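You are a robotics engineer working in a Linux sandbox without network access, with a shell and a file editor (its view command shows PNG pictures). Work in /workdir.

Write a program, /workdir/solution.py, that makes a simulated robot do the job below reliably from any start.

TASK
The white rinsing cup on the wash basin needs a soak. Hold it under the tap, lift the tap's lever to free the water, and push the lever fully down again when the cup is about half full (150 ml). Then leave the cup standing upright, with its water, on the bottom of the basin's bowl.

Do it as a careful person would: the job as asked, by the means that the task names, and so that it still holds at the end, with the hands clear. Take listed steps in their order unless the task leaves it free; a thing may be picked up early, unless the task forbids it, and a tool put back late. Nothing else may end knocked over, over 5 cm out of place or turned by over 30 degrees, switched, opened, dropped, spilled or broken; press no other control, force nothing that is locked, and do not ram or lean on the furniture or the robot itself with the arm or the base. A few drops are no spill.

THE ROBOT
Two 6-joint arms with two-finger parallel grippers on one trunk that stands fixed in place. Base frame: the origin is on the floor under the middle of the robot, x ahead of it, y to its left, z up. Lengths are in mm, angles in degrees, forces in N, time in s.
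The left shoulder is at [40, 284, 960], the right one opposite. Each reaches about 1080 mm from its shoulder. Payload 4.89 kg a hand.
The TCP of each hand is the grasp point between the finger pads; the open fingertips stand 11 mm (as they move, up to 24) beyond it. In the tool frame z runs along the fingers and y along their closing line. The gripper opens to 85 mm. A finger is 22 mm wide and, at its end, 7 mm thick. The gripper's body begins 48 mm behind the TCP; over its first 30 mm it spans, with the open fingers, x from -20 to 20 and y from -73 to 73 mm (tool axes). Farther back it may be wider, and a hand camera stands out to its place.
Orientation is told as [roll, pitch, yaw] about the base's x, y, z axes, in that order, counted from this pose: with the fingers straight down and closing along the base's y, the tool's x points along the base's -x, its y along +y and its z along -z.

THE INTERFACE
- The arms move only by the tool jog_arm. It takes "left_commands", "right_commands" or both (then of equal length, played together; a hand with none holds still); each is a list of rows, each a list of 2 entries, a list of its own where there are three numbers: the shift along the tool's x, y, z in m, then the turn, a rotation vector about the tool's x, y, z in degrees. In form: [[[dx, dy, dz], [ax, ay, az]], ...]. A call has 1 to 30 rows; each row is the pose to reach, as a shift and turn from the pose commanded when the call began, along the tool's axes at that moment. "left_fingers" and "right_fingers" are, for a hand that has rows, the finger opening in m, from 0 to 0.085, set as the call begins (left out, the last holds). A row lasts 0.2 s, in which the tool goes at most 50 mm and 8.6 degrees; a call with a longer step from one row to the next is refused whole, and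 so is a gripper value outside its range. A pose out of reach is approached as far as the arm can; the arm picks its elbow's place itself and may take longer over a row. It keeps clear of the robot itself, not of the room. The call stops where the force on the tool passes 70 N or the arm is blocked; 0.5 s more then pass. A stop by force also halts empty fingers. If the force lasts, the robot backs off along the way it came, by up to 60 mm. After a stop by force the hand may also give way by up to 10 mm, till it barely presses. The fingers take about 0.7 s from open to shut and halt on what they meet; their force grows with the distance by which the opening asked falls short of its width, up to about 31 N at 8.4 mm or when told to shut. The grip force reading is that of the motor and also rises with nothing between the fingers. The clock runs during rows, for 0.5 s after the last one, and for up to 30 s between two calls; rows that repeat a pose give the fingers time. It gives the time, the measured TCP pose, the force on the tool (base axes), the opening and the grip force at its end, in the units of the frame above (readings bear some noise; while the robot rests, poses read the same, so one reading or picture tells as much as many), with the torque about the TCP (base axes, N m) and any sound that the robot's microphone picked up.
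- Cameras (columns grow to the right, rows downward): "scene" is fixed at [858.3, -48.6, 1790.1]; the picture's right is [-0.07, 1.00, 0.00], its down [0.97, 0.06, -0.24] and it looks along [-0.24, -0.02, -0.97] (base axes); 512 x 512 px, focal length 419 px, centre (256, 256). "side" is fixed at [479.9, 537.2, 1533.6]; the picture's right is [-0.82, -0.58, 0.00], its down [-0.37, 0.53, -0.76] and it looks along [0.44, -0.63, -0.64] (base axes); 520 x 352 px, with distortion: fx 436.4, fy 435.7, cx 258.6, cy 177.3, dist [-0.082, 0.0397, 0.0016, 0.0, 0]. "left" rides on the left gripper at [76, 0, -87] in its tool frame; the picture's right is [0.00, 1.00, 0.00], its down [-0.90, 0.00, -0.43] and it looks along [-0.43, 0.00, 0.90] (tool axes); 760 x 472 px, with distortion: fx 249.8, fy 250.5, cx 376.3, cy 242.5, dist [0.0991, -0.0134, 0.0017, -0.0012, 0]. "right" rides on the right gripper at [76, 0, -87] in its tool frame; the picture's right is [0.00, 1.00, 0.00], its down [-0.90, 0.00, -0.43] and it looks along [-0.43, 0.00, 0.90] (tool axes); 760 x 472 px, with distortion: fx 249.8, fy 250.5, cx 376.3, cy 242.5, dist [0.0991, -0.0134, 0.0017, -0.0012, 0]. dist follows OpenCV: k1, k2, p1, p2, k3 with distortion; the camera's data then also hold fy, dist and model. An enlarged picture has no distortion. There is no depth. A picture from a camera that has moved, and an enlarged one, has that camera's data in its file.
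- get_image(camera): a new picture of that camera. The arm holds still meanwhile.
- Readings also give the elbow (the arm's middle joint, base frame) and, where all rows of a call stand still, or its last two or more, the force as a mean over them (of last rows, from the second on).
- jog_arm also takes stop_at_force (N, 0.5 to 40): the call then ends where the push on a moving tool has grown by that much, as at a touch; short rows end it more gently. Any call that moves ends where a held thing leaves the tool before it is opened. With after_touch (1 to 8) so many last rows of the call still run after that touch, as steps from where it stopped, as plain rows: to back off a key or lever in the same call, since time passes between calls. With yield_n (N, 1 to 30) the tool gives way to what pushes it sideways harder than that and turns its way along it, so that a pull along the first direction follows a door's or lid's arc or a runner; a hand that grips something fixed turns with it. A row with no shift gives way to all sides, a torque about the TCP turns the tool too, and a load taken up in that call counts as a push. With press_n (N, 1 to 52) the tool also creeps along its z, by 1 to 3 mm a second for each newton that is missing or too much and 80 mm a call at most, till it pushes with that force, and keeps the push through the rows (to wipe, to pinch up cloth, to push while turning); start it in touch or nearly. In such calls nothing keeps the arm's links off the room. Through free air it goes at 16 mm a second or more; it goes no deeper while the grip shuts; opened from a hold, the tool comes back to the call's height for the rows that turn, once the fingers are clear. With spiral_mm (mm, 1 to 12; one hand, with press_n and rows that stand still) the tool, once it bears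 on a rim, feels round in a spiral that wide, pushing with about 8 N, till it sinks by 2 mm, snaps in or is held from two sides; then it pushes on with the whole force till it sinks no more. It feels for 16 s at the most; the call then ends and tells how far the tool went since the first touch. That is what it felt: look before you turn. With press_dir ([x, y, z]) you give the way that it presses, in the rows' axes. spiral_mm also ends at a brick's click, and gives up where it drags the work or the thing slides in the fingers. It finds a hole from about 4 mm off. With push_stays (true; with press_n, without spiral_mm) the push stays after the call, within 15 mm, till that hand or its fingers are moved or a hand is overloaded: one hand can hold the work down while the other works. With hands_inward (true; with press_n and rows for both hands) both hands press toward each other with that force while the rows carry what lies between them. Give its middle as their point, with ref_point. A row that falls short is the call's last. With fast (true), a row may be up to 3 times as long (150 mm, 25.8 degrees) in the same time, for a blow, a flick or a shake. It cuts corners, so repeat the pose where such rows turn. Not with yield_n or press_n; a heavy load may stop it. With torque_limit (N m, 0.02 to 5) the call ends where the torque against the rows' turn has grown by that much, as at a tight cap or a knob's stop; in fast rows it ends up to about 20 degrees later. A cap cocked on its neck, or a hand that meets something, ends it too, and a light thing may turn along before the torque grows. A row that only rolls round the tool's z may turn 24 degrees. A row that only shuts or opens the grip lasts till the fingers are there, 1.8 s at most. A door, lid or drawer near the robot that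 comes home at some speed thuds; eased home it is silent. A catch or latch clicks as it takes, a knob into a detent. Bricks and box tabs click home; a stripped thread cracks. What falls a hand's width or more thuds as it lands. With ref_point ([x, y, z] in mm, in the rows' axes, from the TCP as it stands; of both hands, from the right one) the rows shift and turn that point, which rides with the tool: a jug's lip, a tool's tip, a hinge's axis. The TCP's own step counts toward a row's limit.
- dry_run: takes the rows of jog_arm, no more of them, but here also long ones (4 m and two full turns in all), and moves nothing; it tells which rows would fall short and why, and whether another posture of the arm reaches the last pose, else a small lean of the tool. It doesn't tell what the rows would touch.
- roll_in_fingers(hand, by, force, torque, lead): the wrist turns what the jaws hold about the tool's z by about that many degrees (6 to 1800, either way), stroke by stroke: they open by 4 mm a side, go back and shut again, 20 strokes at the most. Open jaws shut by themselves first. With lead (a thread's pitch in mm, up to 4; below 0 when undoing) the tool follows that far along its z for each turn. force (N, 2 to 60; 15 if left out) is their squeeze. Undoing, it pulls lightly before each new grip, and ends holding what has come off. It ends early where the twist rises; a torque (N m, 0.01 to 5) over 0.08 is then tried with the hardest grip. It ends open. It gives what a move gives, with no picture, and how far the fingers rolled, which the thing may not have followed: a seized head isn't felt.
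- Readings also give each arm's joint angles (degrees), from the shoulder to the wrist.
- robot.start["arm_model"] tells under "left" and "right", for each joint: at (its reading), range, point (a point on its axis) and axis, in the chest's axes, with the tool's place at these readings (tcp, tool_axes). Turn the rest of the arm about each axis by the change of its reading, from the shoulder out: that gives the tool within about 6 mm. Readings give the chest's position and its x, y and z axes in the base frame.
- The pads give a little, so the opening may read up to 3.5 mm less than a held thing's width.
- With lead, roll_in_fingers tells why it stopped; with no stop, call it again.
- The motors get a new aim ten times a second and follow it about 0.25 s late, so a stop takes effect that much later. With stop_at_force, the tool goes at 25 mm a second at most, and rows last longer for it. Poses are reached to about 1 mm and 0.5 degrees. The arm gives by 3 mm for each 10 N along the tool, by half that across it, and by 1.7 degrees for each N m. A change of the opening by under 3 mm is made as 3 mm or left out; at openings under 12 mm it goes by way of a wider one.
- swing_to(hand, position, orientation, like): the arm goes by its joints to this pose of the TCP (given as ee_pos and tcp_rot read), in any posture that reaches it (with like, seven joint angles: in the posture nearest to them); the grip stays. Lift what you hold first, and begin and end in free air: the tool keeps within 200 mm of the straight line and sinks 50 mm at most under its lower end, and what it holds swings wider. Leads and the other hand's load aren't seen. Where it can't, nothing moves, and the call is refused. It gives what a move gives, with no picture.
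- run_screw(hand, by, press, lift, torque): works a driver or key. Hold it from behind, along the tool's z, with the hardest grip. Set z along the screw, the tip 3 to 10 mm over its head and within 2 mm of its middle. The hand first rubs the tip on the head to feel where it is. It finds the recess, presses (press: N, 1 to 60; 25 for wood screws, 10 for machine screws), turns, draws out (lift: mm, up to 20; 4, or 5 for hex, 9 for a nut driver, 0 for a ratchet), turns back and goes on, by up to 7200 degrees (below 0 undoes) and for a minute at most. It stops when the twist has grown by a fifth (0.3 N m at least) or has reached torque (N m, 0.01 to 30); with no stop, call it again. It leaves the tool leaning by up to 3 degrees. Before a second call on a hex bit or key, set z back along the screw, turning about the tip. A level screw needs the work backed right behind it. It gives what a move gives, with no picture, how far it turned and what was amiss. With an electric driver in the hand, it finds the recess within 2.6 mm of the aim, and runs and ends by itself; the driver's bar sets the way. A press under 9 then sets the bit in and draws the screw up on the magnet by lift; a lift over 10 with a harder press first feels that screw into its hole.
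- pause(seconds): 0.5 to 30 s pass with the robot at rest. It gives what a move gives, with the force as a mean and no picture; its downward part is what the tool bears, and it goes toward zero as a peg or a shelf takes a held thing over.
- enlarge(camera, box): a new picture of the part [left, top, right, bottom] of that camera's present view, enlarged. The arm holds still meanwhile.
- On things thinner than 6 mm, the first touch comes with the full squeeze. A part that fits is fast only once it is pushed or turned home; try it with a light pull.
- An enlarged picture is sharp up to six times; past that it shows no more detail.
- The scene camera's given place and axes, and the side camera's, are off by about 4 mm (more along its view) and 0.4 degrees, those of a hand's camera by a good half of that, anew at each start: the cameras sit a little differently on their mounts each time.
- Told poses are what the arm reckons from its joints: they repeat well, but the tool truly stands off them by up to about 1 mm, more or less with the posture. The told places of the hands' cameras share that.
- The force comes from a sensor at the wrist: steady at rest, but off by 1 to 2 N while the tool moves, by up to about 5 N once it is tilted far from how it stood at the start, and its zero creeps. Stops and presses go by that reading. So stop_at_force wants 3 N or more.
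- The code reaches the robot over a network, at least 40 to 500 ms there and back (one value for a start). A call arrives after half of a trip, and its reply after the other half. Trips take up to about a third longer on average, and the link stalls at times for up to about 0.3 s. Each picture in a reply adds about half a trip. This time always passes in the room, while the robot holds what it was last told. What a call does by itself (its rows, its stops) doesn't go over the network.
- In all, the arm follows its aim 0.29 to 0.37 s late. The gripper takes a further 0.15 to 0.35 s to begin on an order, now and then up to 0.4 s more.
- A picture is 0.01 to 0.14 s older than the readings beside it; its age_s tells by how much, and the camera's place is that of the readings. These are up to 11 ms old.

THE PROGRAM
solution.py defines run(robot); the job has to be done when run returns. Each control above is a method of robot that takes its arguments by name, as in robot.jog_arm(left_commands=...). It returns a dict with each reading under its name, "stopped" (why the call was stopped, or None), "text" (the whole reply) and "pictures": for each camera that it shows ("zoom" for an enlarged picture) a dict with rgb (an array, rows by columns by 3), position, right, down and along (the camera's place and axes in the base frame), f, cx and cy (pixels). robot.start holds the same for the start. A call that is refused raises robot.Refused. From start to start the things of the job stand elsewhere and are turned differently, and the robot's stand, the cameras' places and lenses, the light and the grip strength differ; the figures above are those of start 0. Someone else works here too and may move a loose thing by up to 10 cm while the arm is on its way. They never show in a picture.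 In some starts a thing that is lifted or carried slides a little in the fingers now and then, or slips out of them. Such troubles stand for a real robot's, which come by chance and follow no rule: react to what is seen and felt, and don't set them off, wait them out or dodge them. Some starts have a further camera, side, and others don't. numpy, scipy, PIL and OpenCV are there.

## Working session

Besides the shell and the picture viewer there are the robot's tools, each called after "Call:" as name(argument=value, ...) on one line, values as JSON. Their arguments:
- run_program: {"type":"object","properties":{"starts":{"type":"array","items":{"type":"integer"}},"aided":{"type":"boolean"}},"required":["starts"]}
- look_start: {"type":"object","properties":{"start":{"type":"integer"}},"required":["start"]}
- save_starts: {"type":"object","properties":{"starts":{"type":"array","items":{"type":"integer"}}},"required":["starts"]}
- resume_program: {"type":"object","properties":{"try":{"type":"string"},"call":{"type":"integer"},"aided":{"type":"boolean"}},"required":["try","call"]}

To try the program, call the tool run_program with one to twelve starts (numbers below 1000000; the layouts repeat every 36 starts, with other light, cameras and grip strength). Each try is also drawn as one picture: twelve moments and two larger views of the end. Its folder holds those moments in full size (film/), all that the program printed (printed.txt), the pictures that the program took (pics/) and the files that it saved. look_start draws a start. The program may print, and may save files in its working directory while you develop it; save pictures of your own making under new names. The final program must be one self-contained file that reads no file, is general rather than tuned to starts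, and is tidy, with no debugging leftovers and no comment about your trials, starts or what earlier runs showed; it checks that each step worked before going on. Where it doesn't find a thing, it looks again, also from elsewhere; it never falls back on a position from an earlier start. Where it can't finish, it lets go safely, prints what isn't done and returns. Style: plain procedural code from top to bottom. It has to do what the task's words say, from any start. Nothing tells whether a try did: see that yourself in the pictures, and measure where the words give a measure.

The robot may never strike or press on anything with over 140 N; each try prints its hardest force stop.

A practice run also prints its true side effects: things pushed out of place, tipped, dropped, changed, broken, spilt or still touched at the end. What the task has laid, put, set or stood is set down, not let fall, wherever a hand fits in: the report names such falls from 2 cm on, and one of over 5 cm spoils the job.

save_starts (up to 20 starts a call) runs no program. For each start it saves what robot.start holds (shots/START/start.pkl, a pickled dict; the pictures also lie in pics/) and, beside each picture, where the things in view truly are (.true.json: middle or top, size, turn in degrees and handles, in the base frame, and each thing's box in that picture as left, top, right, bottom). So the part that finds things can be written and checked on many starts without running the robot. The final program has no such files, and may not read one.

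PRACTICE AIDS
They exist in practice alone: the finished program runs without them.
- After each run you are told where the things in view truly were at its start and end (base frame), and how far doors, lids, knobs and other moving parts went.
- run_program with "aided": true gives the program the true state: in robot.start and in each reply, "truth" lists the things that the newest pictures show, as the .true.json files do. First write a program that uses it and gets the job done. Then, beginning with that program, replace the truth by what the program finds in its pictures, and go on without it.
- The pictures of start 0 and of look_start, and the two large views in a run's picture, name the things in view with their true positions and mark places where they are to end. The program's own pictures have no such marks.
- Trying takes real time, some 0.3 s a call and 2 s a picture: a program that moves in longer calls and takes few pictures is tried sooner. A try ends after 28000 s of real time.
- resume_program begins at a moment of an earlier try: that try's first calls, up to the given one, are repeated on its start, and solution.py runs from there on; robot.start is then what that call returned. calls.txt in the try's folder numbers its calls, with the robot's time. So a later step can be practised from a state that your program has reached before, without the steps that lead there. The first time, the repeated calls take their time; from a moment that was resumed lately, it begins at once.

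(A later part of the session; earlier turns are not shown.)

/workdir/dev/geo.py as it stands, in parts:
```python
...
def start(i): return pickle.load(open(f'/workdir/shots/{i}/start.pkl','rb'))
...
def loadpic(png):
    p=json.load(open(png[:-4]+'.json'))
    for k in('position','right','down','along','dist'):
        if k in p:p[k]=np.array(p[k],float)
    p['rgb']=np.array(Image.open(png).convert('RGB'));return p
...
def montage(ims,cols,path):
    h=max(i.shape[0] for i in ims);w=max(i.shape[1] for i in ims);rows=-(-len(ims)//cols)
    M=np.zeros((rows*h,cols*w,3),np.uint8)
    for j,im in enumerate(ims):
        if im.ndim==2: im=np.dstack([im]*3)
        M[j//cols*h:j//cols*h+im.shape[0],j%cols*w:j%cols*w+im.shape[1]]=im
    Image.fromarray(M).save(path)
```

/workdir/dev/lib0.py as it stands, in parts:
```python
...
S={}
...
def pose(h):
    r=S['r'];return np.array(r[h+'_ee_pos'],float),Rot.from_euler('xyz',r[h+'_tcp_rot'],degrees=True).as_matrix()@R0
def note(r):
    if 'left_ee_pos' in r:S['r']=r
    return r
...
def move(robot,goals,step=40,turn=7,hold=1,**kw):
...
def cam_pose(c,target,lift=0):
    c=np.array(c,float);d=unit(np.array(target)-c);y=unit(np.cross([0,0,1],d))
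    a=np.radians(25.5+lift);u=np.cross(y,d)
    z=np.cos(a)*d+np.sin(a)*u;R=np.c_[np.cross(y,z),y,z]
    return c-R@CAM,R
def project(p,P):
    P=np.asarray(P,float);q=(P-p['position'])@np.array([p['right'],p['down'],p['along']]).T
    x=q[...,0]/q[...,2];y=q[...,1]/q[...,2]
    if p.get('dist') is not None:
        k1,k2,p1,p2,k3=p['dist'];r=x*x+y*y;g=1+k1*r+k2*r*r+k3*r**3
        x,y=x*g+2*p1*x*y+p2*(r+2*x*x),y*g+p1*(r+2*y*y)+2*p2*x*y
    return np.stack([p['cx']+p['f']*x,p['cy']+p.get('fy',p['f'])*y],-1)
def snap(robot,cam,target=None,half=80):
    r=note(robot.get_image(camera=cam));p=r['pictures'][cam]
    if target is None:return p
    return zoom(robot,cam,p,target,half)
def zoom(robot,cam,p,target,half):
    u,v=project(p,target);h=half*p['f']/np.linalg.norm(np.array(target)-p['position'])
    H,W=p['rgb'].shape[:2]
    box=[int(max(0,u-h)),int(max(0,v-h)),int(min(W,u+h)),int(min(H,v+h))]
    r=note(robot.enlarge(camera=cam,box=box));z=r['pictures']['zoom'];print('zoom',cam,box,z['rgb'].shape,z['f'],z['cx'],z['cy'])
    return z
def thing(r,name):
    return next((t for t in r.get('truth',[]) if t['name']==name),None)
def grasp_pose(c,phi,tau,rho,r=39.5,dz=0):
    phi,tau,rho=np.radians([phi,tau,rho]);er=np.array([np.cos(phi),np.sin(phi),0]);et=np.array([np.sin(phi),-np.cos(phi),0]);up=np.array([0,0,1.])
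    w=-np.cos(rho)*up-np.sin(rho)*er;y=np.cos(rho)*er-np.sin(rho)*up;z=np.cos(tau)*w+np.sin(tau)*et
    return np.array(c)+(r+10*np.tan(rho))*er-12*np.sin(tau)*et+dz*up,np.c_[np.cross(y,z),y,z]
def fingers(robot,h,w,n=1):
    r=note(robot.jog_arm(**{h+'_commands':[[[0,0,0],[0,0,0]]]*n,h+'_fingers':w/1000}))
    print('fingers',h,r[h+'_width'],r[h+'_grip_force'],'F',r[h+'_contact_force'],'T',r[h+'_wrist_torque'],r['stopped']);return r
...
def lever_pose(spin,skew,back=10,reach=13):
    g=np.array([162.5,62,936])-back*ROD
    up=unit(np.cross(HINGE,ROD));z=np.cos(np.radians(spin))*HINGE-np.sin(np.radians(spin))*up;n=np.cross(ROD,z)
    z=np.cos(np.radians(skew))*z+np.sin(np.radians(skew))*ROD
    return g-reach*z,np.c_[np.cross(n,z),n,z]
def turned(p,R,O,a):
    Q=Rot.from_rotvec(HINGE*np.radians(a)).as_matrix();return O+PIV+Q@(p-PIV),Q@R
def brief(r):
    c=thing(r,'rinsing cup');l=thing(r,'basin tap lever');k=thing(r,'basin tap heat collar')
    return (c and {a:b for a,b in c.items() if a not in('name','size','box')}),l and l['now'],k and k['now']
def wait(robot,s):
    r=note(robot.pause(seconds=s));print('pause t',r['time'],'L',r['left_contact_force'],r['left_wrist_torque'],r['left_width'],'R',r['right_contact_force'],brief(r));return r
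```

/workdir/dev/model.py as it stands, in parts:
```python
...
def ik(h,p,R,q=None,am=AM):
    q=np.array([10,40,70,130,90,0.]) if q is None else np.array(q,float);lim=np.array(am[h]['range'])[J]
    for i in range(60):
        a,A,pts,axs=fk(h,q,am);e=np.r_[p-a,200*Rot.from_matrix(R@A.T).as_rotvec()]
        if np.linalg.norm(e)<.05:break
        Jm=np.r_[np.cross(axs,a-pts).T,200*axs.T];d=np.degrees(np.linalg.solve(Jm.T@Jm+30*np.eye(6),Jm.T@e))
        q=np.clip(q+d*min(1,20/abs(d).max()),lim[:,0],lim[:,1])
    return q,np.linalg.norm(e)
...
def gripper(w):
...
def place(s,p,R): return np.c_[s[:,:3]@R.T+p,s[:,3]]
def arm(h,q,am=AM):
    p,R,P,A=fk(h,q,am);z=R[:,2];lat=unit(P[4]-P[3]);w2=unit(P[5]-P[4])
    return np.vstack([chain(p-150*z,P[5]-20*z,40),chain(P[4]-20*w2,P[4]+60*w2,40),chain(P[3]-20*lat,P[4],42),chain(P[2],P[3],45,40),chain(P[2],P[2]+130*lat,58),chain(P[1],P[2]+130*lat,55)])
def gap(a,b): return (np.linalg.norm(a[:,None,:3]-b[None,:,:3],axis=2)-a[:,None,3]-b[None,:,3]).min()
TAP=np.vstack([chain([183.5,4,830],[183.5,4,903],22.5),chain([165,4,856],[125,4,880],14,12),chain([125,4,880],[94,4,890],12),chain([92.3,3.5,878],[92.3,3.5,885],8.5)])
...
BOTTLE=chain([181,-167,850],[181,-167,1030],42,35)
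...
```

Call:
run_program(starts=[27], aided=true)

```text
start 27: the program ran to its end; ended at 106 s after 71 calls; force stops 0; side effects: tooth cup is still touched; picture: runs/009_start27/film.png
truly, at the start (base frame, mm): rinsing cup middle [981.0, 89.0, 868.0], turned 6.0 degrees; wash basin top [805.0, -47.0, 677.0], turned -90.0 degrees; foot spray can cap middle [483.0, -327.0, 745.0], turned -70.0 degrees; face wash bottle pump middle [980.0, -217.0, 1048.0], slid to -0.0 (shut 0.0, open 14.0); hair oil spray spray button middle [437.0, -299.0, 759.0], slid to -0.0 (shut 0.0, open 5.0); face wash bottle middle [986.0, -214.0, 920.0], turned -58.0 degrees; face mist bottle spray button middle [545.0, -462.0, 724.0], slid to -0.0 (shut 0.0, open 5.0); body spray can cap middle [410.0, -334.0, 713.0], turned 105.0 degrees; toothbrush middle [545.0, -352.0, 664.0], turned 165.0 degrees; toothbrush middle [565.0, -376.0, 664.0], turned 94.0 degrees; toothbrush middle [514.0, -364.0, 664.0], turned -123.0 degrees; talc spray can cap middle [461.0, -409.0, 696.0], turned -90.0 degrees; toothbrush middle [548.0, -404.0, 664.0], turned 22.0 degrees; toothbrush middle [516.0, -396.0, 664.0], turned -50.0 degrees
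truly, at the end (base frame, mm): rinsing cup middle [880.0, -33.0, 802.0], turned -16.0 degrees; wash basin top [805.0, -47.0, 677.0], turned -90.0 degrees; basin tap heat collar middle [988.0, -43.0, 889.0], turned to -3.0 degrees (shut -45.0, open 45.0); basin tap lever middle [984.0, -34.0, 914.0], turned to -0.0 degrees (shut 0.0, open 26.0); face wash bottle middle [986.0, -214.0, 920.0], turned -58.0 degrees; face wash bottle pump middle [980.0, -217.0, 1048.0], slid to -0.0 (shut 0.0, open 14.0); basin stop valve middle [995.0, 18.0, 520.0], turned to 90.0 degrees (shut 0.0, open 90.0)
truly, parts that move: face wash bottle pump slides from 0 (shut) to 14 (open) mm: -0 at the start, -0 to -0 on the way, -0 at the end; hair oil spray spray button slides from 0 (shut) to 5 (open) mm: -0 at the start, -0 to -0 on the way, -0 at the end; face mist bottle spray button slides from 0 (shut) to 5 (open) mm: -0 at the start, -0 to -0 on the way, -0 at the end; basin tap lever turns from 0 (shut) to 26 (open) degrees: -0 at the start, -0 to 8.8 on the way, -0 at the end; basin tap heat collar turns from -45 (shut) to 45 (open) degrees: 0 at the start, -3 to 0 on the way, -3 at the end; basin stop valve turns from 0 (shut) to 90 (open) degrees: 90 at the start, 90 to 90 on the way, 90 at the end
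34.0, 804.0], 'yaw': -15.0, 'tilt': 7, 'foot_top_z': [749.0, 858.0]}, 4.4, -0.4)
pause t 73.0 L [-4.6, 0.3, -0.8] [-0.2, 0.05, -0.09] 8.7 R [-9.3, 6.8, 3.9] ({'centre': [881.0, -34.0, 804.0], 'yaw': -15.0, 'tilt': 7, 'foot_top_z': [749.0, 858.0]}, 4.3, -0.4)
t 74.2 right at [963.4   0.7 942.4] err [-0.21 -0.2   2.38] rot err 0.57 F [-8.4, 8.8, 8.8] T [-0.07, 0.26, -0.24] w 14.5 18.8 [12.1, 61.8, 0.0, 44.4, 145.8, 68.6, -88.4]
pause t 75.8 L [-4.6, 0.2, -1.1] [-0.2, 0.03, -0.08] 8.7 R [-8.8, 8.5, 8.6] ({'centre': [881.0, -34.0, 803.0], 'yaw': -15.0, 'tilt': 7, 'foot_top_z': [749.0, 858.0]}, -0.0, -1.0)
pause t 77.5 L [-4.5, 0.1, -1.3] [-0.2, 0.02, -0.09] 8.7 R [-8.8, 8.6, 8.5] ({'centre': [881.0, -34.0, 803.0], 'yaw': -15.0, 'tilt': 7, 'foot_top_z': [749.0, 858.0]}, -0.0, -1.0)
t 78.8 right at [963.6   1.5 942.3] err [ 0.57 -1.07  4.92] rot err 0.49 F [-9.6, 6.0, 14.3] T [0.04, 0.24, -0.45] w 14.8 19.8 [12.7, 61.7, 0.0, 44.2, 145.7, 71.2, -88.8]
pause t 80.4 L [-4.4, 0.2, -1.5] [-0.16, -0.01, -0.06] 8.7 R [-9.9, 5.9, 14.4] ({'centre': [880.0, -34.0, 803.0], 'yaw': -15.0, 'tilt': 7, 'foot_top_z': [748.0, 858.0]}, -0.0, -0.8)
pause t 82.0 L [-4.3, 0.4, -1.6] [-0.2, 0.01, -0.08] 8.7 R [-10.0, 5.8, 14.3] ({'centre': [880.0, -34.0, 803.0], 'yaw': -15.0, 'tilt': 7, 'foot_top_z': [748.0, 858.0]}, -0.0, -0.8)
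t 83.3 right at [964.1   1.  941.7] err [0.28 0.68 0.82] rot err 0.37 F [-9.5, 8.2, 14.2] T [0.0, 0.19, -0.22] w 13.9 19.1 [11.8, 62.1, 0.0, 44.4, 146.4, 67.4, -87.6]
fingers right 29.6 0.1 F [-1.5, 1.8, 1.9] T [-0.29, -0.05, -0.12] None
t 88.5 right at [943.5 -29.1 969.2] err [ 3.92 -2.27 -8.31] rot err 1.57 F [-0.9, 1.8, 1.2] T [-0.24, -0.04, -0.1] w 29.9 0.0 [9.9, 55.2, 0.0, 53.3, 147.6, 65.9, -88.8]
t 91.9 right at [846.6 -68.1 930.2] err [-0.41 -0.58  0.71] rot err 0.20 F [-0.2, 0.7, 0.2] T [-0.1, -0.02, 0.0] w 85.3 0.0 [15.5, 60.7, 0.0, 28.1, 86.4, 91.1, -28.0]
zoom right [284, 187, 465, 368] (473, 760, 3) 666.2 384.2 147.0
pause t 97.1 L [-3.8, -0.2, -1.7] [-0.1, 0.06, -0.08] 8.7 R [0.1, 0.5, 0.1] ({'centre': [880.0, -33.0, 802.0], 'yaw': -16.0, 'tilt': 7, 'foot_top_z': [748.0, 857.0]}, -0.0, -3.0)
pause t 101.7 L [-3.9, -0.1, -1.7] [-0.09, 0.05, -0.06] 8.7 R [0.2, 0.8, 0.1] ({'centre': [880.0, -33.0, 802.0], 'yaw': -16.0, 'tilt': 7, 'foot_top_z': [748.0, 857.0]}, -0.0, -3.0)
pause t 106.3 L [-3.8, 0.2, -1.8] [-0.11, 0.05, -0.07] 8.7 R [0.2, 0.7, 0.1] ({'centre': [880.0, -33.0, 802.0], 'yaw': -16.0, 'tilt': 7, 'foot_top_z': [748.0, 857.0]}, -0.0, -3.0)
```

```bash
cd /workdir/dev; cat > show.py <<'E'
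import sys,re
for l in open(sys.argv[1]):
    l=re.sub(r"'centre': |'foot_top_z': |'yaw': |'tilt': ",'',l.rstrip());l=re.sub(r'\.0(?=[\],])','',l);l=re.sub(r'(?<=\d) \[[-\d., ]+\]$','',l) if l.startswith('t ') else l
    print(re.sub(r' +',' ',l)[:200])
E
python3 show.py ../runs/009_start27/printed.txt | head -56; ls ../runs/009_start27/pics/*.png | xargs -n1 basename | tr '\n' ' '
```

```text
t 3.4 left at [974.4 131.2 975.7] err [-0.06 -0.17 -0.3 ] rot err 0.22 F [-0.9, 1, -0.8] T [-0.15, -0.19, -0.03] w 36.0 0.1
t 3.4 right at [ 812.6 -101.9 918.4] err [ 0.01 0.18 -0.23] rot err 0.11 F [-1.1, 1.5, 1.7] T [-0.26, -0.07, -0.06] w 85.3 0.0
({[981, 89, 868], 6, 0, [820, 916]}, -0, 0.0)
t 5.1 left at [974.5 131.3 956.6] err [ 0.04 -0.07 0.6 ] rot err 0.35 F [-0.5, 1, -0.3] T [-0.14, -0.11, -0.04] w 36.0 0.1
({[981, 89, 868], 6, 0, [820, 916]}, -0, 0.0)
t 6.5 left at [974.6 131.6 955.8] err [ 0.14 0.23 -0.2 ] rot err 0.24 F [-0.6, 0.8, -0.3] T [-0.1, -0.12, -0.01] w 36.0 0.0
t 8.6 left at [974.3 132.2 916.2] err [-0.16 0.83 0.2 ] rot err 0.46 F [-0.4, 0.8, -0.2] T [-0.11, -0.08, -0.02] w 36.0 0.1
pause t 11.2 L [-0.4, 0.6, -0.3] [-0.11, -0.09, -0.01] 36.0 R [-1.1, 1.4, 1.6] ({[981, 89, 868], 6, 0, [820, 916]}, -0, 0.0)
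fingers left 9.3 22.5 F [-0.5, 0.2, 1.2] T [-0.12, -0.12, 0] None
t 15.2 left at [964.7 146.1 920.4] err [ 0.24 -0.27 -0.6 ] rot err 0.36 F [-0.1, 0.5, -1] T [-0.11, -0.11, -0.04] w 8.7 22.9
pause t 17.8 L [-0.4, 0.4, -1] [-0.1, -0.14, -0.02] 8.7 R [-1, 1.2, 1.8] ({[975, 108, 870], 8, 4, [818, 922]}, -0, 0.0)
t 19.9 left at [846. 116.4 930.1] err [0.08 0.54 0.1 ] rot err 0.43 F [0, 1.2, -1] T [-0.15, -0.07, -0.08] w 8.7 22.8
t 22.3 left at [824.8 14.7 857.7] err [-0.01 -0.03 -0.3 ] rot err 0.38 F [-0.8, 1.4, -0.8] T [-0.16, -0.14, -0.03] w 8.7 22.6
t 24.5 left at [869.9 3. 838.2] err [0.09 0.27 0.2 ] rot err 0.29 F [-1.3, 1.1, -0.8] T [-0.14, -0.19, 0.02] w 8.7 23.1
STOPPED stopped in row 6 (left hand): the force on the tool changed by as much as was asked; the commanded pose now lies on the row's line, as far along as the tool got
t 26.4 left at [876.7 2.1 838.1] err [-23.11 -0.63 0.1 ] rot err 0.26 F [-2, 0.9, -1.1] T [-0.12, -0.14, 0.01] w 8.7 23.2
838 ({[874, -35, 784], -14, 8, [728, 841]}, -0, 0.0)
t 27.6 left at [869.6 3.3 837.4] err [-0.21 0.57 -0.6 ] rot err 0.25 F [-0.4, 1.2, -0.6] T [-0.12, -0.08, -0.05] w 8.7 23.3
t 29.0 left at [870.2 2.3 848.5] err [ 0.39 -0.43 0.5 ] rot err 0.25 F [-1.1, 1.1, -1.3] T [-0.18, -0.21, -0.02] w 8.7 22.7
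STOPPED stopped in row 7 (left hand): the force on the tool changed by as much as was asked; the commanded pose now lies on the row's line, as far along as the tool got
t 31.1 left at [879.6 2.9 848. ] err [-20.21 0.17 0. ] rot err 0.37 F [-2, 1.1, -0.8] T [-0.16, -0.21, 0.01] w 8.7 22.9
848 ({[877, -34, 794], -14, 8, [738, 850]}, -0, 0.0)
t 32.3 left at [869.5 2.9 848.8] err [-0.31 0.17 0.8 ] rot err 0.20 F [-0.5, 1, -0.8] T [-0.12, -0.11, -0.03] w 8.7 22.6
t 33.5 left at [869.9 2. 857.2] err [ 0.09 -0.73 -0.8 ] rot err 0.20 F [-0.7, 0.7, -1.1] T [-0.11, -0.15, -0.01] w 8.7 23.0
STOPPED stopped in row 8 (left hand): the force on the tool changed by as much as was asked; the commanded pose now lies on the row's line, as far along as the tool got
t 35.9 left at [881.8 2.9 857.4] err [-18.01 0.17 -0.6 ] rot err 0.24 F [-0.9, 0.8, -0.9] T [-0.12, -0.17, 0.02] w 8.7 22.9
858 ({[880, -34, 804], -14, 8, [747, 860]}, -0, 0.0)
t 37.3 left at [869.6 2.3 858.8] err [-0.21 -0.43 0.8 ] rot err 0.32 F [-0.4, 1.1, -1.3] T [-0.16, -0.12, -0.05] w 8.7 22.9
t 38.7 left at [885.1 2.7 857.5] err [-1.71 -0.03 -0.5 ] rot err 0.81 F [-5, 1.3, -0.9] T [-0.14, 0.16, -0.08] w 8.7 23.6
zoom right [254, 157, 494, 397] (473, 760, 3) 506.4 384.0 171.1
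t 42.3 right at [938.8 -26.7 978.2] err [-0.78 0.13 0.69] rot err 0.20 F [-1.4, 1.4, 1.7] T [-0.24, -0.05, -0.1] w 29.9 0.0
t 44.8 right at [964.5 -0.7 942.2] err [ 0.26 0.19 -0.36] rot err 0.25 F [-0.9, 1.5, 1.9] T [-0.27, 0.02, -0.07] w 29.9 0.1
pause t 46.6 L [-4.5, 0.9, 0] [-0.2, 0.05, -0.07] 8.7 R [-0.9, 1.4, 1.7] ({[881, -35, 805], -15, 6, [750, 859]}, -0, 0.0)
fingers right 13.6 17.1 F [-7.1, 2, 2.1] T [-0.12, 0.18, -0.46] None
pause t 50.5 L [-3.9, 1, -0.2] [-0.22, 0.05, -0.09] 8.7 R [-7.2, 1.6, 2.2] ({[881, -35, 805], -15, 6, [751, 860]}, -0, -1.2)
pause t 52.1 L [-3.8, 0.8, -0.1] [-0.19, 0.04, -0.08] 8.7 R [-7.3, 1.6, 2.1] ({[881, -35, 805], -15, 6, [751, 860]}, -0, -1.3)
pause t 53.7 L [-4, 0.9, -0.1] [-0.21, 0.02, -0.07] 8.7 R [-7.1, 1.5, 1.9] ({[881, -35, 805], -15, 6, [751, 860]}, -0, -1.3)
t 54.9 right at [963.8 -0.6 942.7] err [-1.11 2.21 -2.3 ] rot err 0.80 F [-7.5, 4.6, -0.2] T [-0.21, 0.24, -0.33] w 13.3 16.5
pause t 56.0 L [-4, 0.8, 0] [-0.19, 0.01, -0.06] 8.7 R [-7.5, 4.7, 0.1] ({[881, -35, 805], -15, 6, [751, 860]}, 0.1, -0.8)
pause t 57.2 L [-3.9, 0.6, -0.1] [-0.18, 0.02, -0.05] 8.7 R [-7.6, 4.2, 0.2] ({[881, -35, 805], -15, 6, [751, 860]}, 0.1, -0.8)
pause t 58.3 L [-3.8, 0.5, 0.2] [-0.23, 0, -0.07] 8.7 R [-7.6, 4.2, -0.1] ({[881, -35, 805], -15, 6, [751, 860]}, 0.2, -0.8)
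t 59.5 right at [965.1 -3.5 946.1] err [-0.53 1.34 -1.23] rot err 0.72 F [-11.4, 7.3, -1.9] T [0.03, 0.23, -0.32] w 13.3 16.5
pause t 60.6 L [-3.6, 0.5, -0.2] [-0.27, 0, -0.09] 8.7 R [-11.1, 7.3, -1.6] ({[881, -35, 805], -14, 6, [751, 859]}, 4.5, -0.6)
pause t 61.8 L [-3.5, 0.5, -0.2] [-0.27, -0.01, -0.08] 8.7 R [-10.7, 7.3, -1.7] ({[881, -35, 805], -15, 6, [751, 859]}, 4.6, -0.5)
pause t 62.9 L [-3.7, 0, -0.1] [-0.22, -0.02, -0.07] 8.7 R [-10.8, 7.5, -1.7] ({[881, -35, 805], -15, 6, [751, 859]}, 4.6, -0.5)
t 64.1 right at [965.9 -5.9 949.5] err [-0.48 1.09 -0.05] rot err 0.19 F [-8.7, 8.3, -2.6] T [0.07, 0.25, -0.27] w 13.6 17.4
pause t 65.3 L [-3.6, 0.3, -0.3] [-0.24, 0, -0.09] 8.7 R [-8.9, 8.4, -2.6] ({[881, -34, 805], -15, 6, [751, 859]}, 8.7, -0.5)
pause t 66.4 L [-3.6, 0.3, -0.2] [-0.25, 0.02, -0.1] 8.7 R [-8.9, 8.3, -2.5] ({[881, -34, 805], -15, 6, [750, 859]}, 8.7, -0.5)
pause t 67.5 L [-3.7, 0, -0.6] [-0.22, 0.02, -0.09] 8.7 R [-9.2, 8.2, -2.5] ({[881, -34, 804], -15, 7, [750, 859]}, 8.8, -0.5)
zoom side [254, 159, 357, 262] (353, 520, 3) 1485.5 99.3 62.6
t 69.8 right at [964.6 -1.6 946.3] err [ 0.36 -0.71 3.74] rot err 0.58 F [-8.9, 6.9, 4.4] T [0.02, 0.23, -0.3] w 14.8 19.7
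pause t 71.4 L [-4.6, 0.2, -0.7] [-0.21, 0.06, -0.09] 8.7 R [-9.3, 7.2, 4.2] ({[881, -34, 804], -15, 7, [749, 858]}, 4.4, -0.4)
pause t 73.0 L [-4.6, 0.3, -0.8] [-0.2, 0.05, -0.09] 8.7 R [-9.3, 6.8, 3.9] ({[881, -34, 804], -15, 7, [749, 858]}, 4.3, -0.4)
t 74.2 right at [963.4 0.7 942.4] err [-0.21 -0.2 2.38] rot err 0.57 F [-8.4, 8.8, 8.8] T [-0.07, 0.26, -0.24] w 14.5 18.8
pause t 75.8 L [-4.6, 0.2, -1.1] [-0.2, 0.03, -0.08] 8.7 R [-8.8, 8.5, 8.6] ({[881, -34, 803], -15, 7, [749, 858]}, -0, -1.0)
pause t 77.5 L [-4.5, 0.1, -1.3] [-0.2, 0.02, -0.09] 8.7 R [-8.8, 8.6, 8.5] ({[881, -34, 803], -15, 7, [749, 858]}, -0, -1.0)
000_left.png 000_right.png 000_scene.png 000_side.png 002_left.png 005_left.png 007_left.png 008_right.png 031_right.png 032_zoom.png 033_left.png 036_right.png 038_right.png 060_right.png 061_left.png 062_side.png 063_zoom.png 081_right.png 082_zoom.png 083_left.png 
```

```bash
cd /workdir/dev; python3 -c "
from geo import *
ims=[]
for n in '007_left 032_zoom 038_right 061_left 082_zoom 083_left'.split():
    im=loadpic(f'../runs/009_start27/pics/{n}.png')['rgb'][:472].copy();cv2.putText(im,n,(5,20),0,.6,(255,255,0));ims.append(im)
montage(ims,2,'../v/a.png')
"
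```

```text
(no output)
```

View /workdir/v/a.png

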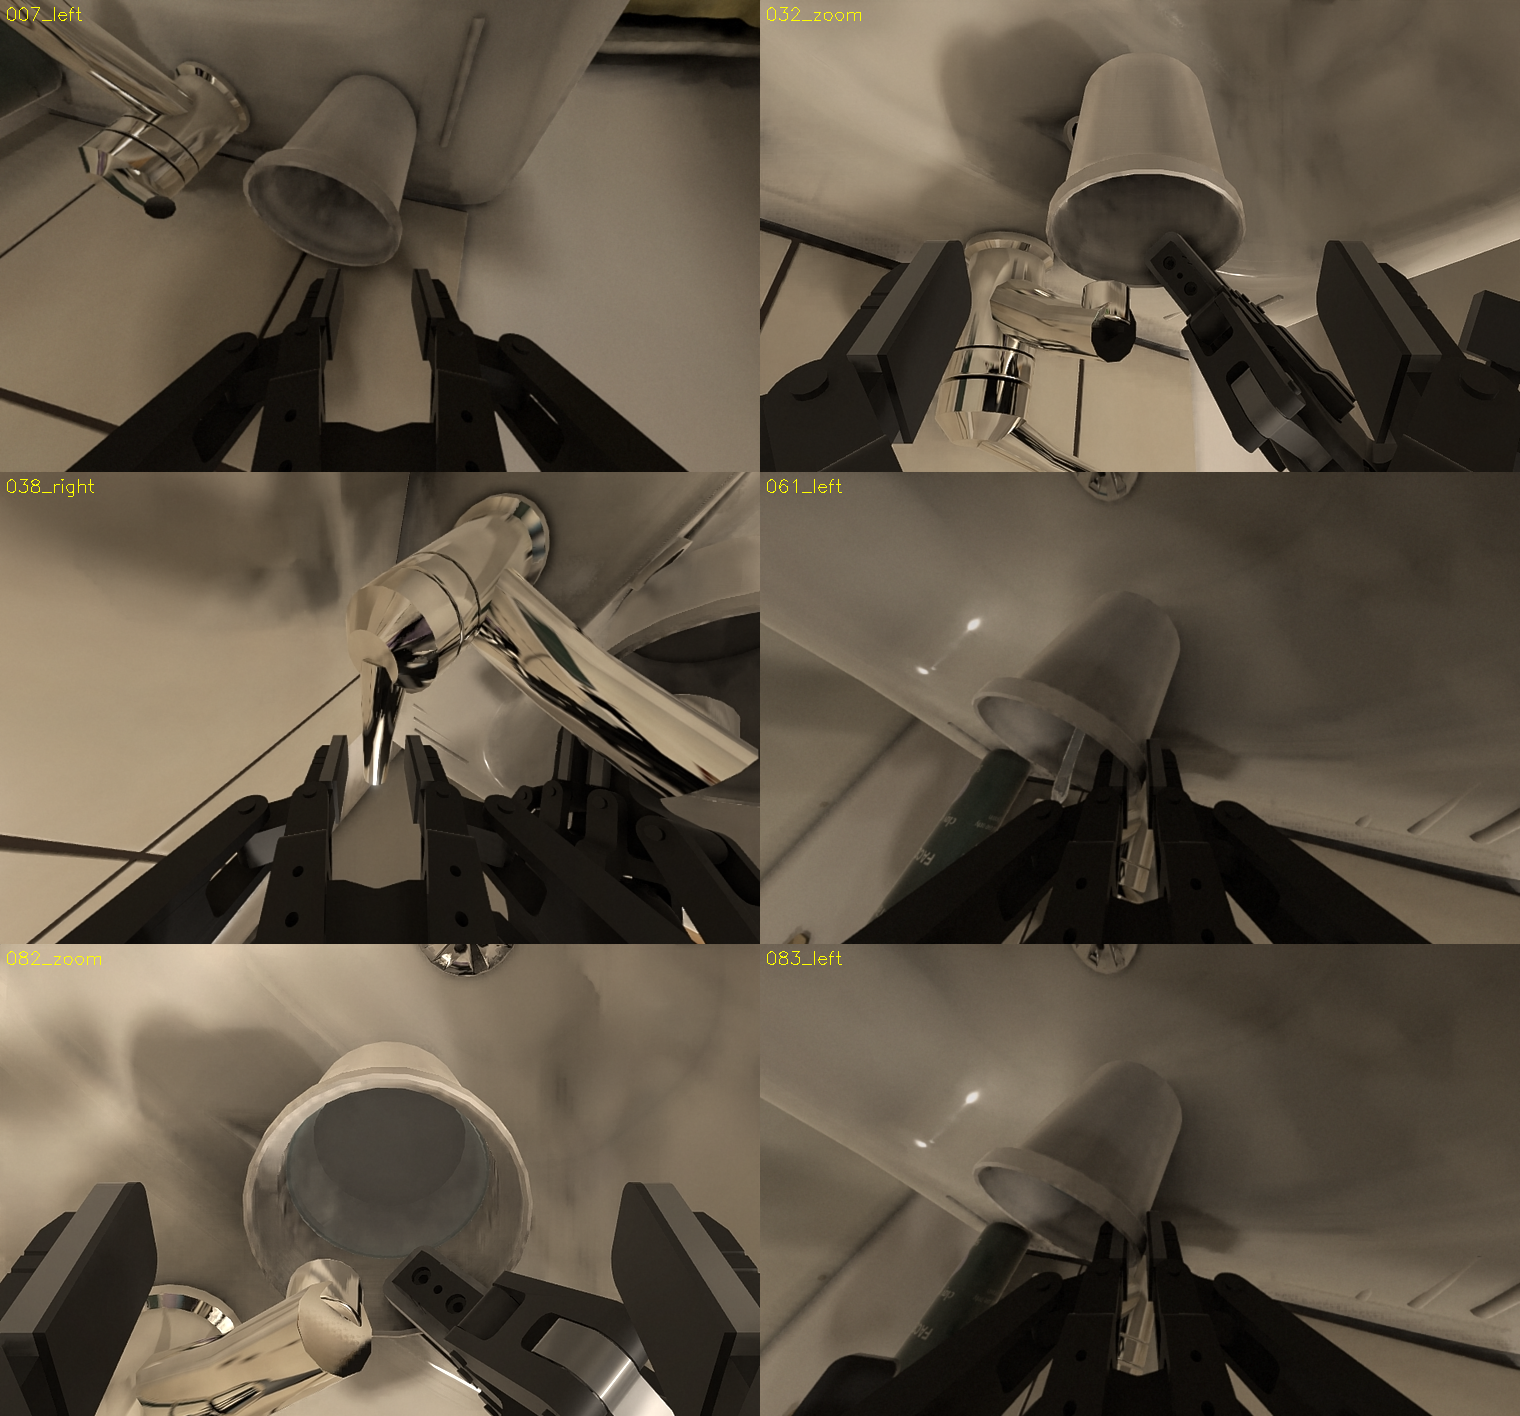

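```bash
cd /workdir
cat > dev/e4.py <<'E'
def run(robot):
    note(robot.start);O=np.array(thing(robot.start,'wash basin')['top'])*[1,1,0]
    import builtins;pr=builtins.print;builtins.print=lambda*a,**k:None
    cup=thing(robot.start,'rinsing cup');c=np.array(cup['centre'])+[0,0,48]
    p,R=grasp_pose(c,90,30,16);move(robot,{'left':(p+[0,0,50],R)},left_fingers=.036)
    for tau,rho,dz in((30,16,0),(30,16,-4),(30,20,-4),(30,16,-7),(20,16,-6),(30,22,0)):
      for phi in(78,86,94,102,110):
        note(robot.pause(seconds=.5));cup=thing(S['r'],'rinsing cup');c=np.array(cup['centre'])+[0,0,48]
        p,R=grasp_pose(c,phi,tau,rho,dz=dz)
        move(robot,{'left':(p+[0,0,36],R)},step=30)
        r0=move(robot,{'left':(p,R)},step=15)
        r1=fingers(robot,'left',0,3)
        move(robot,{'left':(p+[0,0,25],R)},step=13,hold=0)
        r=move(robot,{'left':(p+[-20,0,25],R)},step=20,hold=5)
        k=thing(r,'rinsing cup');d=np.array(k['centre'])-cup['centre']-(pose('left')[0]-p);a=np.radians(phi)
        pr(tau,rho,dz,'rel',round((phi-cup['yaw'])%360),'Fz',r0['left_contact_force'][2],r1['left_contact_force'][2],'w',r1['left_width'],r['left_width'],'tilt',k['tilt'],'rad %.0f tan %.0f z %.0f'%(d[0]*np.cos(a)+d[1]*np.sin(a),d[0]*np.sin(a)-d[1]*np.cos(a),d[2]))
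        q,_=grasp_pose(O+[175,130,917],phi,tau,rho,dz=dz)
        move(robot,{'left':(q+[0,0,25],R)},step=20,hold=0)
        move(robot,{'left':(q,R)},step=10)
        fingers(robot,'left',36,3)
        move(robot,{'left':(q+[0,0,40],R)},step=20)
E
cat dev/lib0.py dev/e4.py > solution.py
```

```text
(no output)
```

Call:
run_program(starts=[12], aided=true)

```text
start 12: the program ran to its end; ended at 525 s after 301 calls; force stops 0; side effects: none; picture: runs/010_start12/film.png
truly, at the start (base frame, mm): rinsing cup middle [975.0, 81.0, 868.0], turned -168.0 degrees; wash basin top [805.0, -47.0, 677.0], turned -90.0 degrees; face wash bottle pump middle [980.0, -217.0, 1048.0], slid to -0.0 (shut 0.0, open 14.0); hair oil spray spray button middle [437.0, -299.0, 759.0], slid to -0.0 (shut 0.0, open 5.0); foot spray can cap middle [483.0, -327.0, 745.0], turned -70.0 degrees
truly, at the end (base frame, mm): rinsing cup middle [980.0, 83.0, 868.0], turned -137.0 degrees; wash basin top [805.0, -47.0, 677.0], turned -90.0 degrees; basin tap lever middle [985.0, -34.0, 914.0], turned to -0.0 degrees (shut 0.0, open 26.0); basin tap heat collar middle [988.0, -43.0, 889.0], turned to 0.0 degrees (shut -45.0, open 45.0); face wash bottle middle [986.0, -214.0, 920.0], turned -58.0 degrees; face wash bottle pump middle [980.0, -217.0, 1048.0], slid to -0.0 (shut 0.0, open 14.0); hair oil spray spray button middle [437.0, -299.0, 759.0], slid to -0.0 (shut 0.0, open 5.0); foot spray can cap middle [483.0, -327.0, 745.0], turned -70.0 degrees
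truly, parts that move: face wash bottle pump slides from 0 (shut) to 14 (open) mm: -0 at the start, -0 to -0 on the way, -0 at the end; hair oil spray spray button slides from 0 (shut) to 5 (open) mm: -0 at the start, -0 to -0 on the way, -0 at the end; basin tap lever turns from 0 (shut) to 26 (open) degrees: -0 at the start, -0 to -0 on the way, -0 at the end; basin tap heat collar turns from -45 (shut) to 45 (open) degrees: 0 at the start, 0 to 0 on the way, 0 at the end; basin stop valve turns from 0 (shut) to 90 (open) degrees: 90 at the start, 90 to 90 on the way, 90 at the end
30 16 0 rel 246 Fz -0.5 0.0 w 8.4 8.4 tilt 1 rad 0 tan 0 z -0
30 16 0 rel 254 Fz -0.4 0.0 w 9.3 9.3 tilt 0 rad 0 tan -0 z 0
30 16 0 rel 261 Fz 0.1 0.6 w 9.3 8.4 tilt 8 rad 6 tan 4 z -6
30 16 0 rel 265 Fz -0.5 1.7 w 9.3 8.4 tilt 7 rad 5 tan 3 z -4
30 16 0 rel 270 Fz -0.7 1.9 w 8.4 8.4 tilt 2 rad 3 tan 0 z -2
30 16 -4 rel 238 Fz -0.3 1.1 w 9.3 9.3 tilt 2 rad 4 tan 0 z -1
30 16 -4 rel 245 Fz -0.4 -0.2 w 9.3 9.3 tilt 1 rad 1 tan -0 z 1
30 16 -4 rel 253 Fz -0.4 0.2 w 9.3 9.3 tilt 1 rad 2 tan -0 z 0
30 16 -4 rel 260 Fz -0.9 0.2 w 9.3 9.3 tilt 2 rad 2 tan 1 z -1
30 16 -4 rel 265 Fz -0.1 0.7 w 9.3 9.3 tilt 2 rad 3 tan -0 z -2
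30 20 -4 rel 230 Fz -0.3 -0.4 w 8.7 8.7 tilt 3 rad -1 tan 1 z 1
30 20 -4 rel 238 Fz -0.4 -0.7 w 9.3 9.3 tilt 2 rad 1 tan -0 z 1
30 20 -4 rel 244 Fz -0.6 -0.5 w 8.7 8.7 tilt 4 rad -0 tan -0 z 2
30 20 -4 rel 250 Fz -0.3 -0.1 w 9.3 9.3 tilt 4 rad -1 tan 1 z 2
30 20 -4 rel 255 Fz 0.0 0.3 w 8.7 8.7 tilt 4 rad -1 tan -0 z 2
30 16 -7 rel 222 Fz -0.1 0.7 w 9.3 9.3 tilt 2 rad 2 tan -1 z 2
30 16 -7 rel 229 Fz 0.2 0.3 w 9.3 9.3 tilt 2 rad 2 tan -1 z 1
30 16 -7 rel 235 Fz -0.1 1.0 w 9.3 9.3 tilt 2 rad 2 tan -1 z -1
30 16 -7 rel 242 Fz -0.3 0.0 w 9.3 9.3 tilt 2 rad 3 tan -2 z 1
30 16 -7 rel 249 Fz 0.0 -0.1 w 9.3 9.3 tilt 2 rad 2 tan -1 z 1
20 16 -6 rel 216 Fz 0.1 0.6 w 8.1 8.1 tilt 1 rad 2 tan 0 z 0
20 16 -6 rel 226 Fz 0.1 0.2 w 8.7 8.7 tilt 1 rad 1 tan -1 z 1
20 16 -6 rel 234 Fz 0.2 0.7 w 8.7 8.7 tilt 0 rad 2 tan -0 z -1
20 16 -6 rel 243 Fz 0.4 0.5 w 8.1 8.1 tilt 1 rad 2 tan -0 z -0
20 16 -6 rel 252 Fz 0.8 0.2 w 8.7 8.7 tilt 1 rad 1 tan -1 z -0
30 22 0 rel 220 Fz 0.5 0.3 w 8.4 8.4 tilt 4 rad -1 tan 0 z 2
30 22 0 rel 226 Fz 0.1 0.1 w 8.7 8.7 tilt 4 rad -2 tan -0 z 3
30 22 0 rel 234 Fz 0.3 -0.1 w 8.7 8.7 tilt 1 rad 1 tan -0 z 0
30 22 0 rel 242 Fz -0.3 0.2 w 8.7 8.7 tilt 2 rad -0 tan 1 z 1
30 22 0 rel 249 Fz 0.1 -0.2 w 8.7 8.7 tilt 4 rad -2 tan 1 z 3
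```

```bash
cd /workdir/dev; cat > t2.py <<'E'
from model import *
from lib0 import turned
GO=gripper(30);GC=gripper(13);GL=gripper(9)
base=start(0)['pictures']['right']
def cam(p,R):
    q=dict(base);q['position']=p+R@[76,0,-87];q['right']=R[:,1];q['down']=R@[-.9,0,-.43];q['along']=R@[-.43,0,.9];return q
def blocked(o,P,S):
    d=P-o;L=np.linalg.norm(d,axis=1);d/=L[:,None];v=S[:,:3]-o;t=np.clip(d@v.T,0,L[:,None]);return ((v**2).sum(1)-2*t*(d@v.T)+t*t<S[:,3]**2).any(1)
for c in(np.array([68,6,858.]),np.array([68,-2,858.])):
 pl,Rl=grasp_pose(c,68,30,17,dz=-5);gl=place(GL,pl,Rl)
 print('left-tap',gap(gl,TAP))
 for spin in(45,52,58,64):
  for skew in(0,8,16):
    p,R=lever_pose(spin,skew);g=place(GO,p,R);p2,R2=turned(p,R,0,8);k=cam(p2,R2);out=[]
    for depth in(75,62,48):
        a=np.radians(np.arange(0,360,5));r=37-(depth-12)*.075;P=c+np.c_[r*np.cos(a),r*np.sin(a),np.full(len(a),-depth)];o=k['position']
        t=(c[2]-o[2])/(P[:,2]-o[2]);Q=o+(P-o)*t[:,None];uv=project(k,P)
        ok=(np.linalg.norm(Q-c,axis=1)<40)&(uv[:,0]<755)&(uv[:,1]>3)&~blocked(o,P,np.vstack([TAP,gl,place(GC[:-20],p2,R2)]))
        out.append(f'{ok.sum()*5}deg({np.degrees(a[ok]).min() if ok.any() else 0:.0f}-{np.degrees(a[ok]).max() if ok.any() else 0:.0f})')
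    el=[]
    for O in([805,3,0],[805,-147,0]):
        O=np.array(O,float);q,e=ik('right',p2+O,R2,[0,40,70,130,90,-80]);el.append(round(q[2]));A=arm('right',q);A[:,:3]-=O
    ql,e=ik('left',pl+O,Rl);B=arm('left',ql);B[:,:3]-=O
    print(spin,skew,k['position'],out,'elbow',el,f'tap {gap(g,TAP):.0f} bottle {min(gap(g,BOTTLE),gap(place(GC,p2,R2),BOTTLE)):.0f} arms {gap(np.vstack([g,A]),np.vstack([gl,B])):.0f}')
E
python3 t2.py
```

```text
left-tap 21.55334818041628
45 0 [132.44 -66.63 976.27] ['60deg(50-105)', '65deg(45-105)', '50deg(35-110)'] elbow [42, 59] tap 25 bottle 40 arms 24
45 8 [143.08 -72.5  963.65] ['20deg(75-90)', '40deg(60-95)', '55deg(50-100)'] elbow [42, 58] tap 26 bottle 28 arms 27
45 16 [154.19 -76.01 950.58] ['0deg(0-0)', '5deg(85-85)', '35deg(65-95)'] elbow [40, 56] tap 24 bottle 19 arms 33
52 0 [142.06 -66.56 983.75] ['85deg(60-140)', '95deg(50-140)', '35deg(40-135)'] elbow [34, 54] tap 25 bottle 35 arms 35
52 8 [151.58 -72.43 970.26] ['50deg(80-125)', '70deg(65-130)', '80deg(55-130)'] elbow [35, 53] tap 26 bottle 25 arms 38
52 16 [161.4  -75.95 956.2 ] ['15deg(105-115)', '40deg(85-120)', '55deg(70-120)'] elbow [34, 51] tap 27 bottle 17 arms 42
58 0 [150.87 -65.91 989.3 ] ['115deg(65-175)', '120deg(55-170)', '45deg(125-165)'] elbow [24, 47] tap 26 bottle 33 arms 43
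58 8 [159.37 -71.86 975.18] ['75deg(85-155)', '90deg(70-155)', '100deg(60-155)'] elbow [26, 47] tap 27 bottle 23 arms 48
58 16 [168.02 -75.46 960.38] ['35deg(110-140)', '60deg(90-145)', '75deg(75-145)'] elbow [25, 45] tap 27 bottle 16 arms 51
64 0 [160.13 -64.74 994.01] ['140deg(75-210)', '115deg(110-220)', '75deg(135-205)'] elbow [3, 38] tap 26 bottle 31 arms 48
64 8 [167.55 -70.82 979.35] ['110deg(90-195)', '120deg(75-190)', '85deg(105-185)'] elbow [2, 38] tap 27 bottle 22 arms 54
64 16 [174.97 -74.58 963.93] ['60deg(115-170)', '80deg(95-170)', '100deg(75-170)'] elbow [3, 36] tap 28 bottle 16 arms 59
left-tap 16.73501824114929
45 0 [132.44 -66.63 976.27] ['50deg(50-95)', '60deg(40-95)', '70deg(35-100)'] elbow [42, 59] tap 25 bottle 40 arms 22
45 8 [143.08 -72.5  963.65] ['10deg(70-75)', '30deg(60-85)', '45deg(50-90)'] elbow [42, 58] tap 26 bottle 28 arms 26
45 16 [154.19 -76.01 950.58] ['0deg(0-0)', '0deg(0-0)', '20deg(65-80)'] elbow [40, 56] tap 24 bottle 19 arms 30
52 0 [142.06 -66.56 983.75] ['80deg(55-130)', '85deg(50-130)', '90deg(40-125)'] elbow [34, 54] tap 25 bottle 35 arms 32
52 8 [151.58 -72.43 970.26] ['45deg(75-115)', '60deg(65-120)', '70deg(55-120)'] elbow [35, 53] tap 26 bottle 25 arms 36
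52 16 [161.4  -75.95 956.2 ] ['5deg(100-100)', '25deg(85-105)', '45deg(70-110)'] elbow [34, 51] tap 27 bottle 17 arms 39
58 0 [150.87 -65.91 989.3 ] ['100deg(65-160)', '105deg(55-155)', '100deg(45-155)'] elbow [24, 47] tap 26 bottle 33 arms 37
58 8 [159.37 -71.86 975.18] ['70deg(80-145)', '80deg(70-145)', '90deg(60-145)'] elbow [26, 47] tap 27 bottle 23 arms 45
58 16 [168.02 -75.46 960.38] ['30deg(105-130)', '45deg(90-130)', '70deg(70-135)'] elbow [25, 45] tap 27 bottle 16 arms 48
64 0 [160.13 -64.74 994.01] ['155deg(70-220)', '140deg(65-200)', '80deg(55-185)'] elbow [3, 38] tap 26 bottle 31 arms 42
64 8 [167.55 -70.82 979.35] ['95deg(90-180)', '105deg(75-175)', '110deg(65-170)'] elbow [2, 38] tap 27 bottle 22 arms 49
64 16 [174.97 -74.58 963.93] ['55deg(110-160)', '70deg(90-155)', '85deg(75-155)'] elbow [3, 36] tap 28 bottle 16 arms 54
```

```bash
cd /workdir
cat > dev/e5.py <<'E'
LOG=[]
def keep(tag,p):
    LOG.append((tag,p,S['r']));return p
def gp(c,phi): return grasp_pose(c,phi,30,17,dz=-5)
def run(robot):
    note(robot.start);O=np.array(thing(robot.start,'wash basin')['top'])*[1,1,0]
    home={h:pose(h) for h in('left','right')}
    def cupc(): return np.array(thing(S['r'],'rinsing cup')['centre'])+[0,0,48]
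    move(robot,{'right':cam_pose(O+[-50,-120,1020],O+[130,0,860],0),'left':cam_pose(O+[-50,190,1020],O+[150,90,860],0)})
    keep('survey',snap(robot,'right'));keep('survey',snap(robot,'left'))
    p,R=gp(cupc(),90)
    move(robot,{'left':(p+[0,0,50],R)},left_fingers=.036)
    for i in range(4):
        keep('hover',snap(robot,'left'));c=cupc();p,R=gp(c,90);print(brief(S['r']))
        move(robot,{'left':(p+[0,0,45],R)},step=15,hold=0)
        move(robot,{'left':(p,R)},step=15,stop_at_force=4)
        keep('astride',snap(robot,'left'));print(brief(S['r']))
        if np.linalg.norm(cupc()-c)<4:break
        move(robot,{'left':(p+[0,0,50],R)},step=15)
    fingers(robot,'left',0,3)
    b=c-O;y=max(b[1],118)
    move(robot,{'left':gp(O+[b[0]-3,y,919],90)},step=10,hold=0)
    move(robot,{'left':gp(O+[b[0]-10,y,930],90)},step=10)
    keep('held',snap(robot,'left'));print(brief(S['r']))
    move(robot,{'left':gp(O+[40,110,928],80)},step=25,hold=0)
    move(robot,{'left':gp(O+[20,20,858],68)},step=20)
    keep('held',snap(robot,'left'));keep('heldR',snap(robot,'right'));print(brief(S['r']))
    lp,lR=lever_pose(54,2)
    move(robot,{'left':gp(O+[68,1,858],68)},step=15)
    keep('held',snap(robot,'left'));print(brief(S['r']))
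    move(robot,{'right':(O+lp-50*lR[:,2],lR)},step=25,right_fingers=.03)
    keep('prelever',snap(robot,'right'))
    move(robot,{'right':(O+lp,lR)},step=10)
    keep('lever',snap(robot,'right'))
    fingers(robot,'right',8,3);wait(robot,3)
    keep('fill',snap(robot,'right'))
    move(robot,{'right':turned(lp,lR,O,7.5)},hold=0)
    for i in range(10):
        keep('fill',snap(robot,'right'));r=wait(robot,.5)
    keep('stream',snap(robot,'left'))
    move(robot,{'right':turned(lp,lR,O,-6)},turn=8)
    keep('fill',snap(robot,'right'));wait(robot,3)
    move(robot,{'right':turned(lp,lR,O,2)})
    fingers(robot,'right',30,3)
    move(robot,{'right':(O+lp-50*lR[:,2],lR)},step=15)
    keep('held',snap(robot,'left'));keep('prelever',snap(robot,'right'));print(brief(S['r']))
    move(robot,{'right':cam_pose(O+[-30,-80,990],O+[40,0,780],8)},right_fingers=.085)
    keep('top',snap(robot,'right'))
    move(robot,{'left':gp(O+[15,0,855],68)},step=15,hold=0)
    move(robot,{'left':gp(O+[0,0,790],60)},step=15)
    keep('held',snap(robot,'left'));print(brief(S['r']))
    move(robot,{'left':gp(O+[0,0,755],60)},step=2,stop_at_force=3);print(brief(S['r']))
    wait(robot,1)
    fingers(robot,'left',34,3);p,R=pose('left')
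    move(robot,{'left':(p+[0,0,50],R)},step=12,hold=0)
    move(robot,{'left':cam_pose(O+[-50,190,1020],O+[50,40,760],0)})
    keep('end',snap(robot,'left'));keep('end',snap(robot,'right'));keep('endzoom',zoom(robot,'right',LOG[-1][1],O+[0,0,750],70));print(brief(S['r']))
    move(robot,home)
    pickle.dump([(t,p,{k:v for k,v in r.items() if k!='pictures'}) for t,p,r in LOG],open('log.pkl','wb'))
E
cat dev/lib0.py dev/e5.py > solution.py
```

```text
(no output)
```

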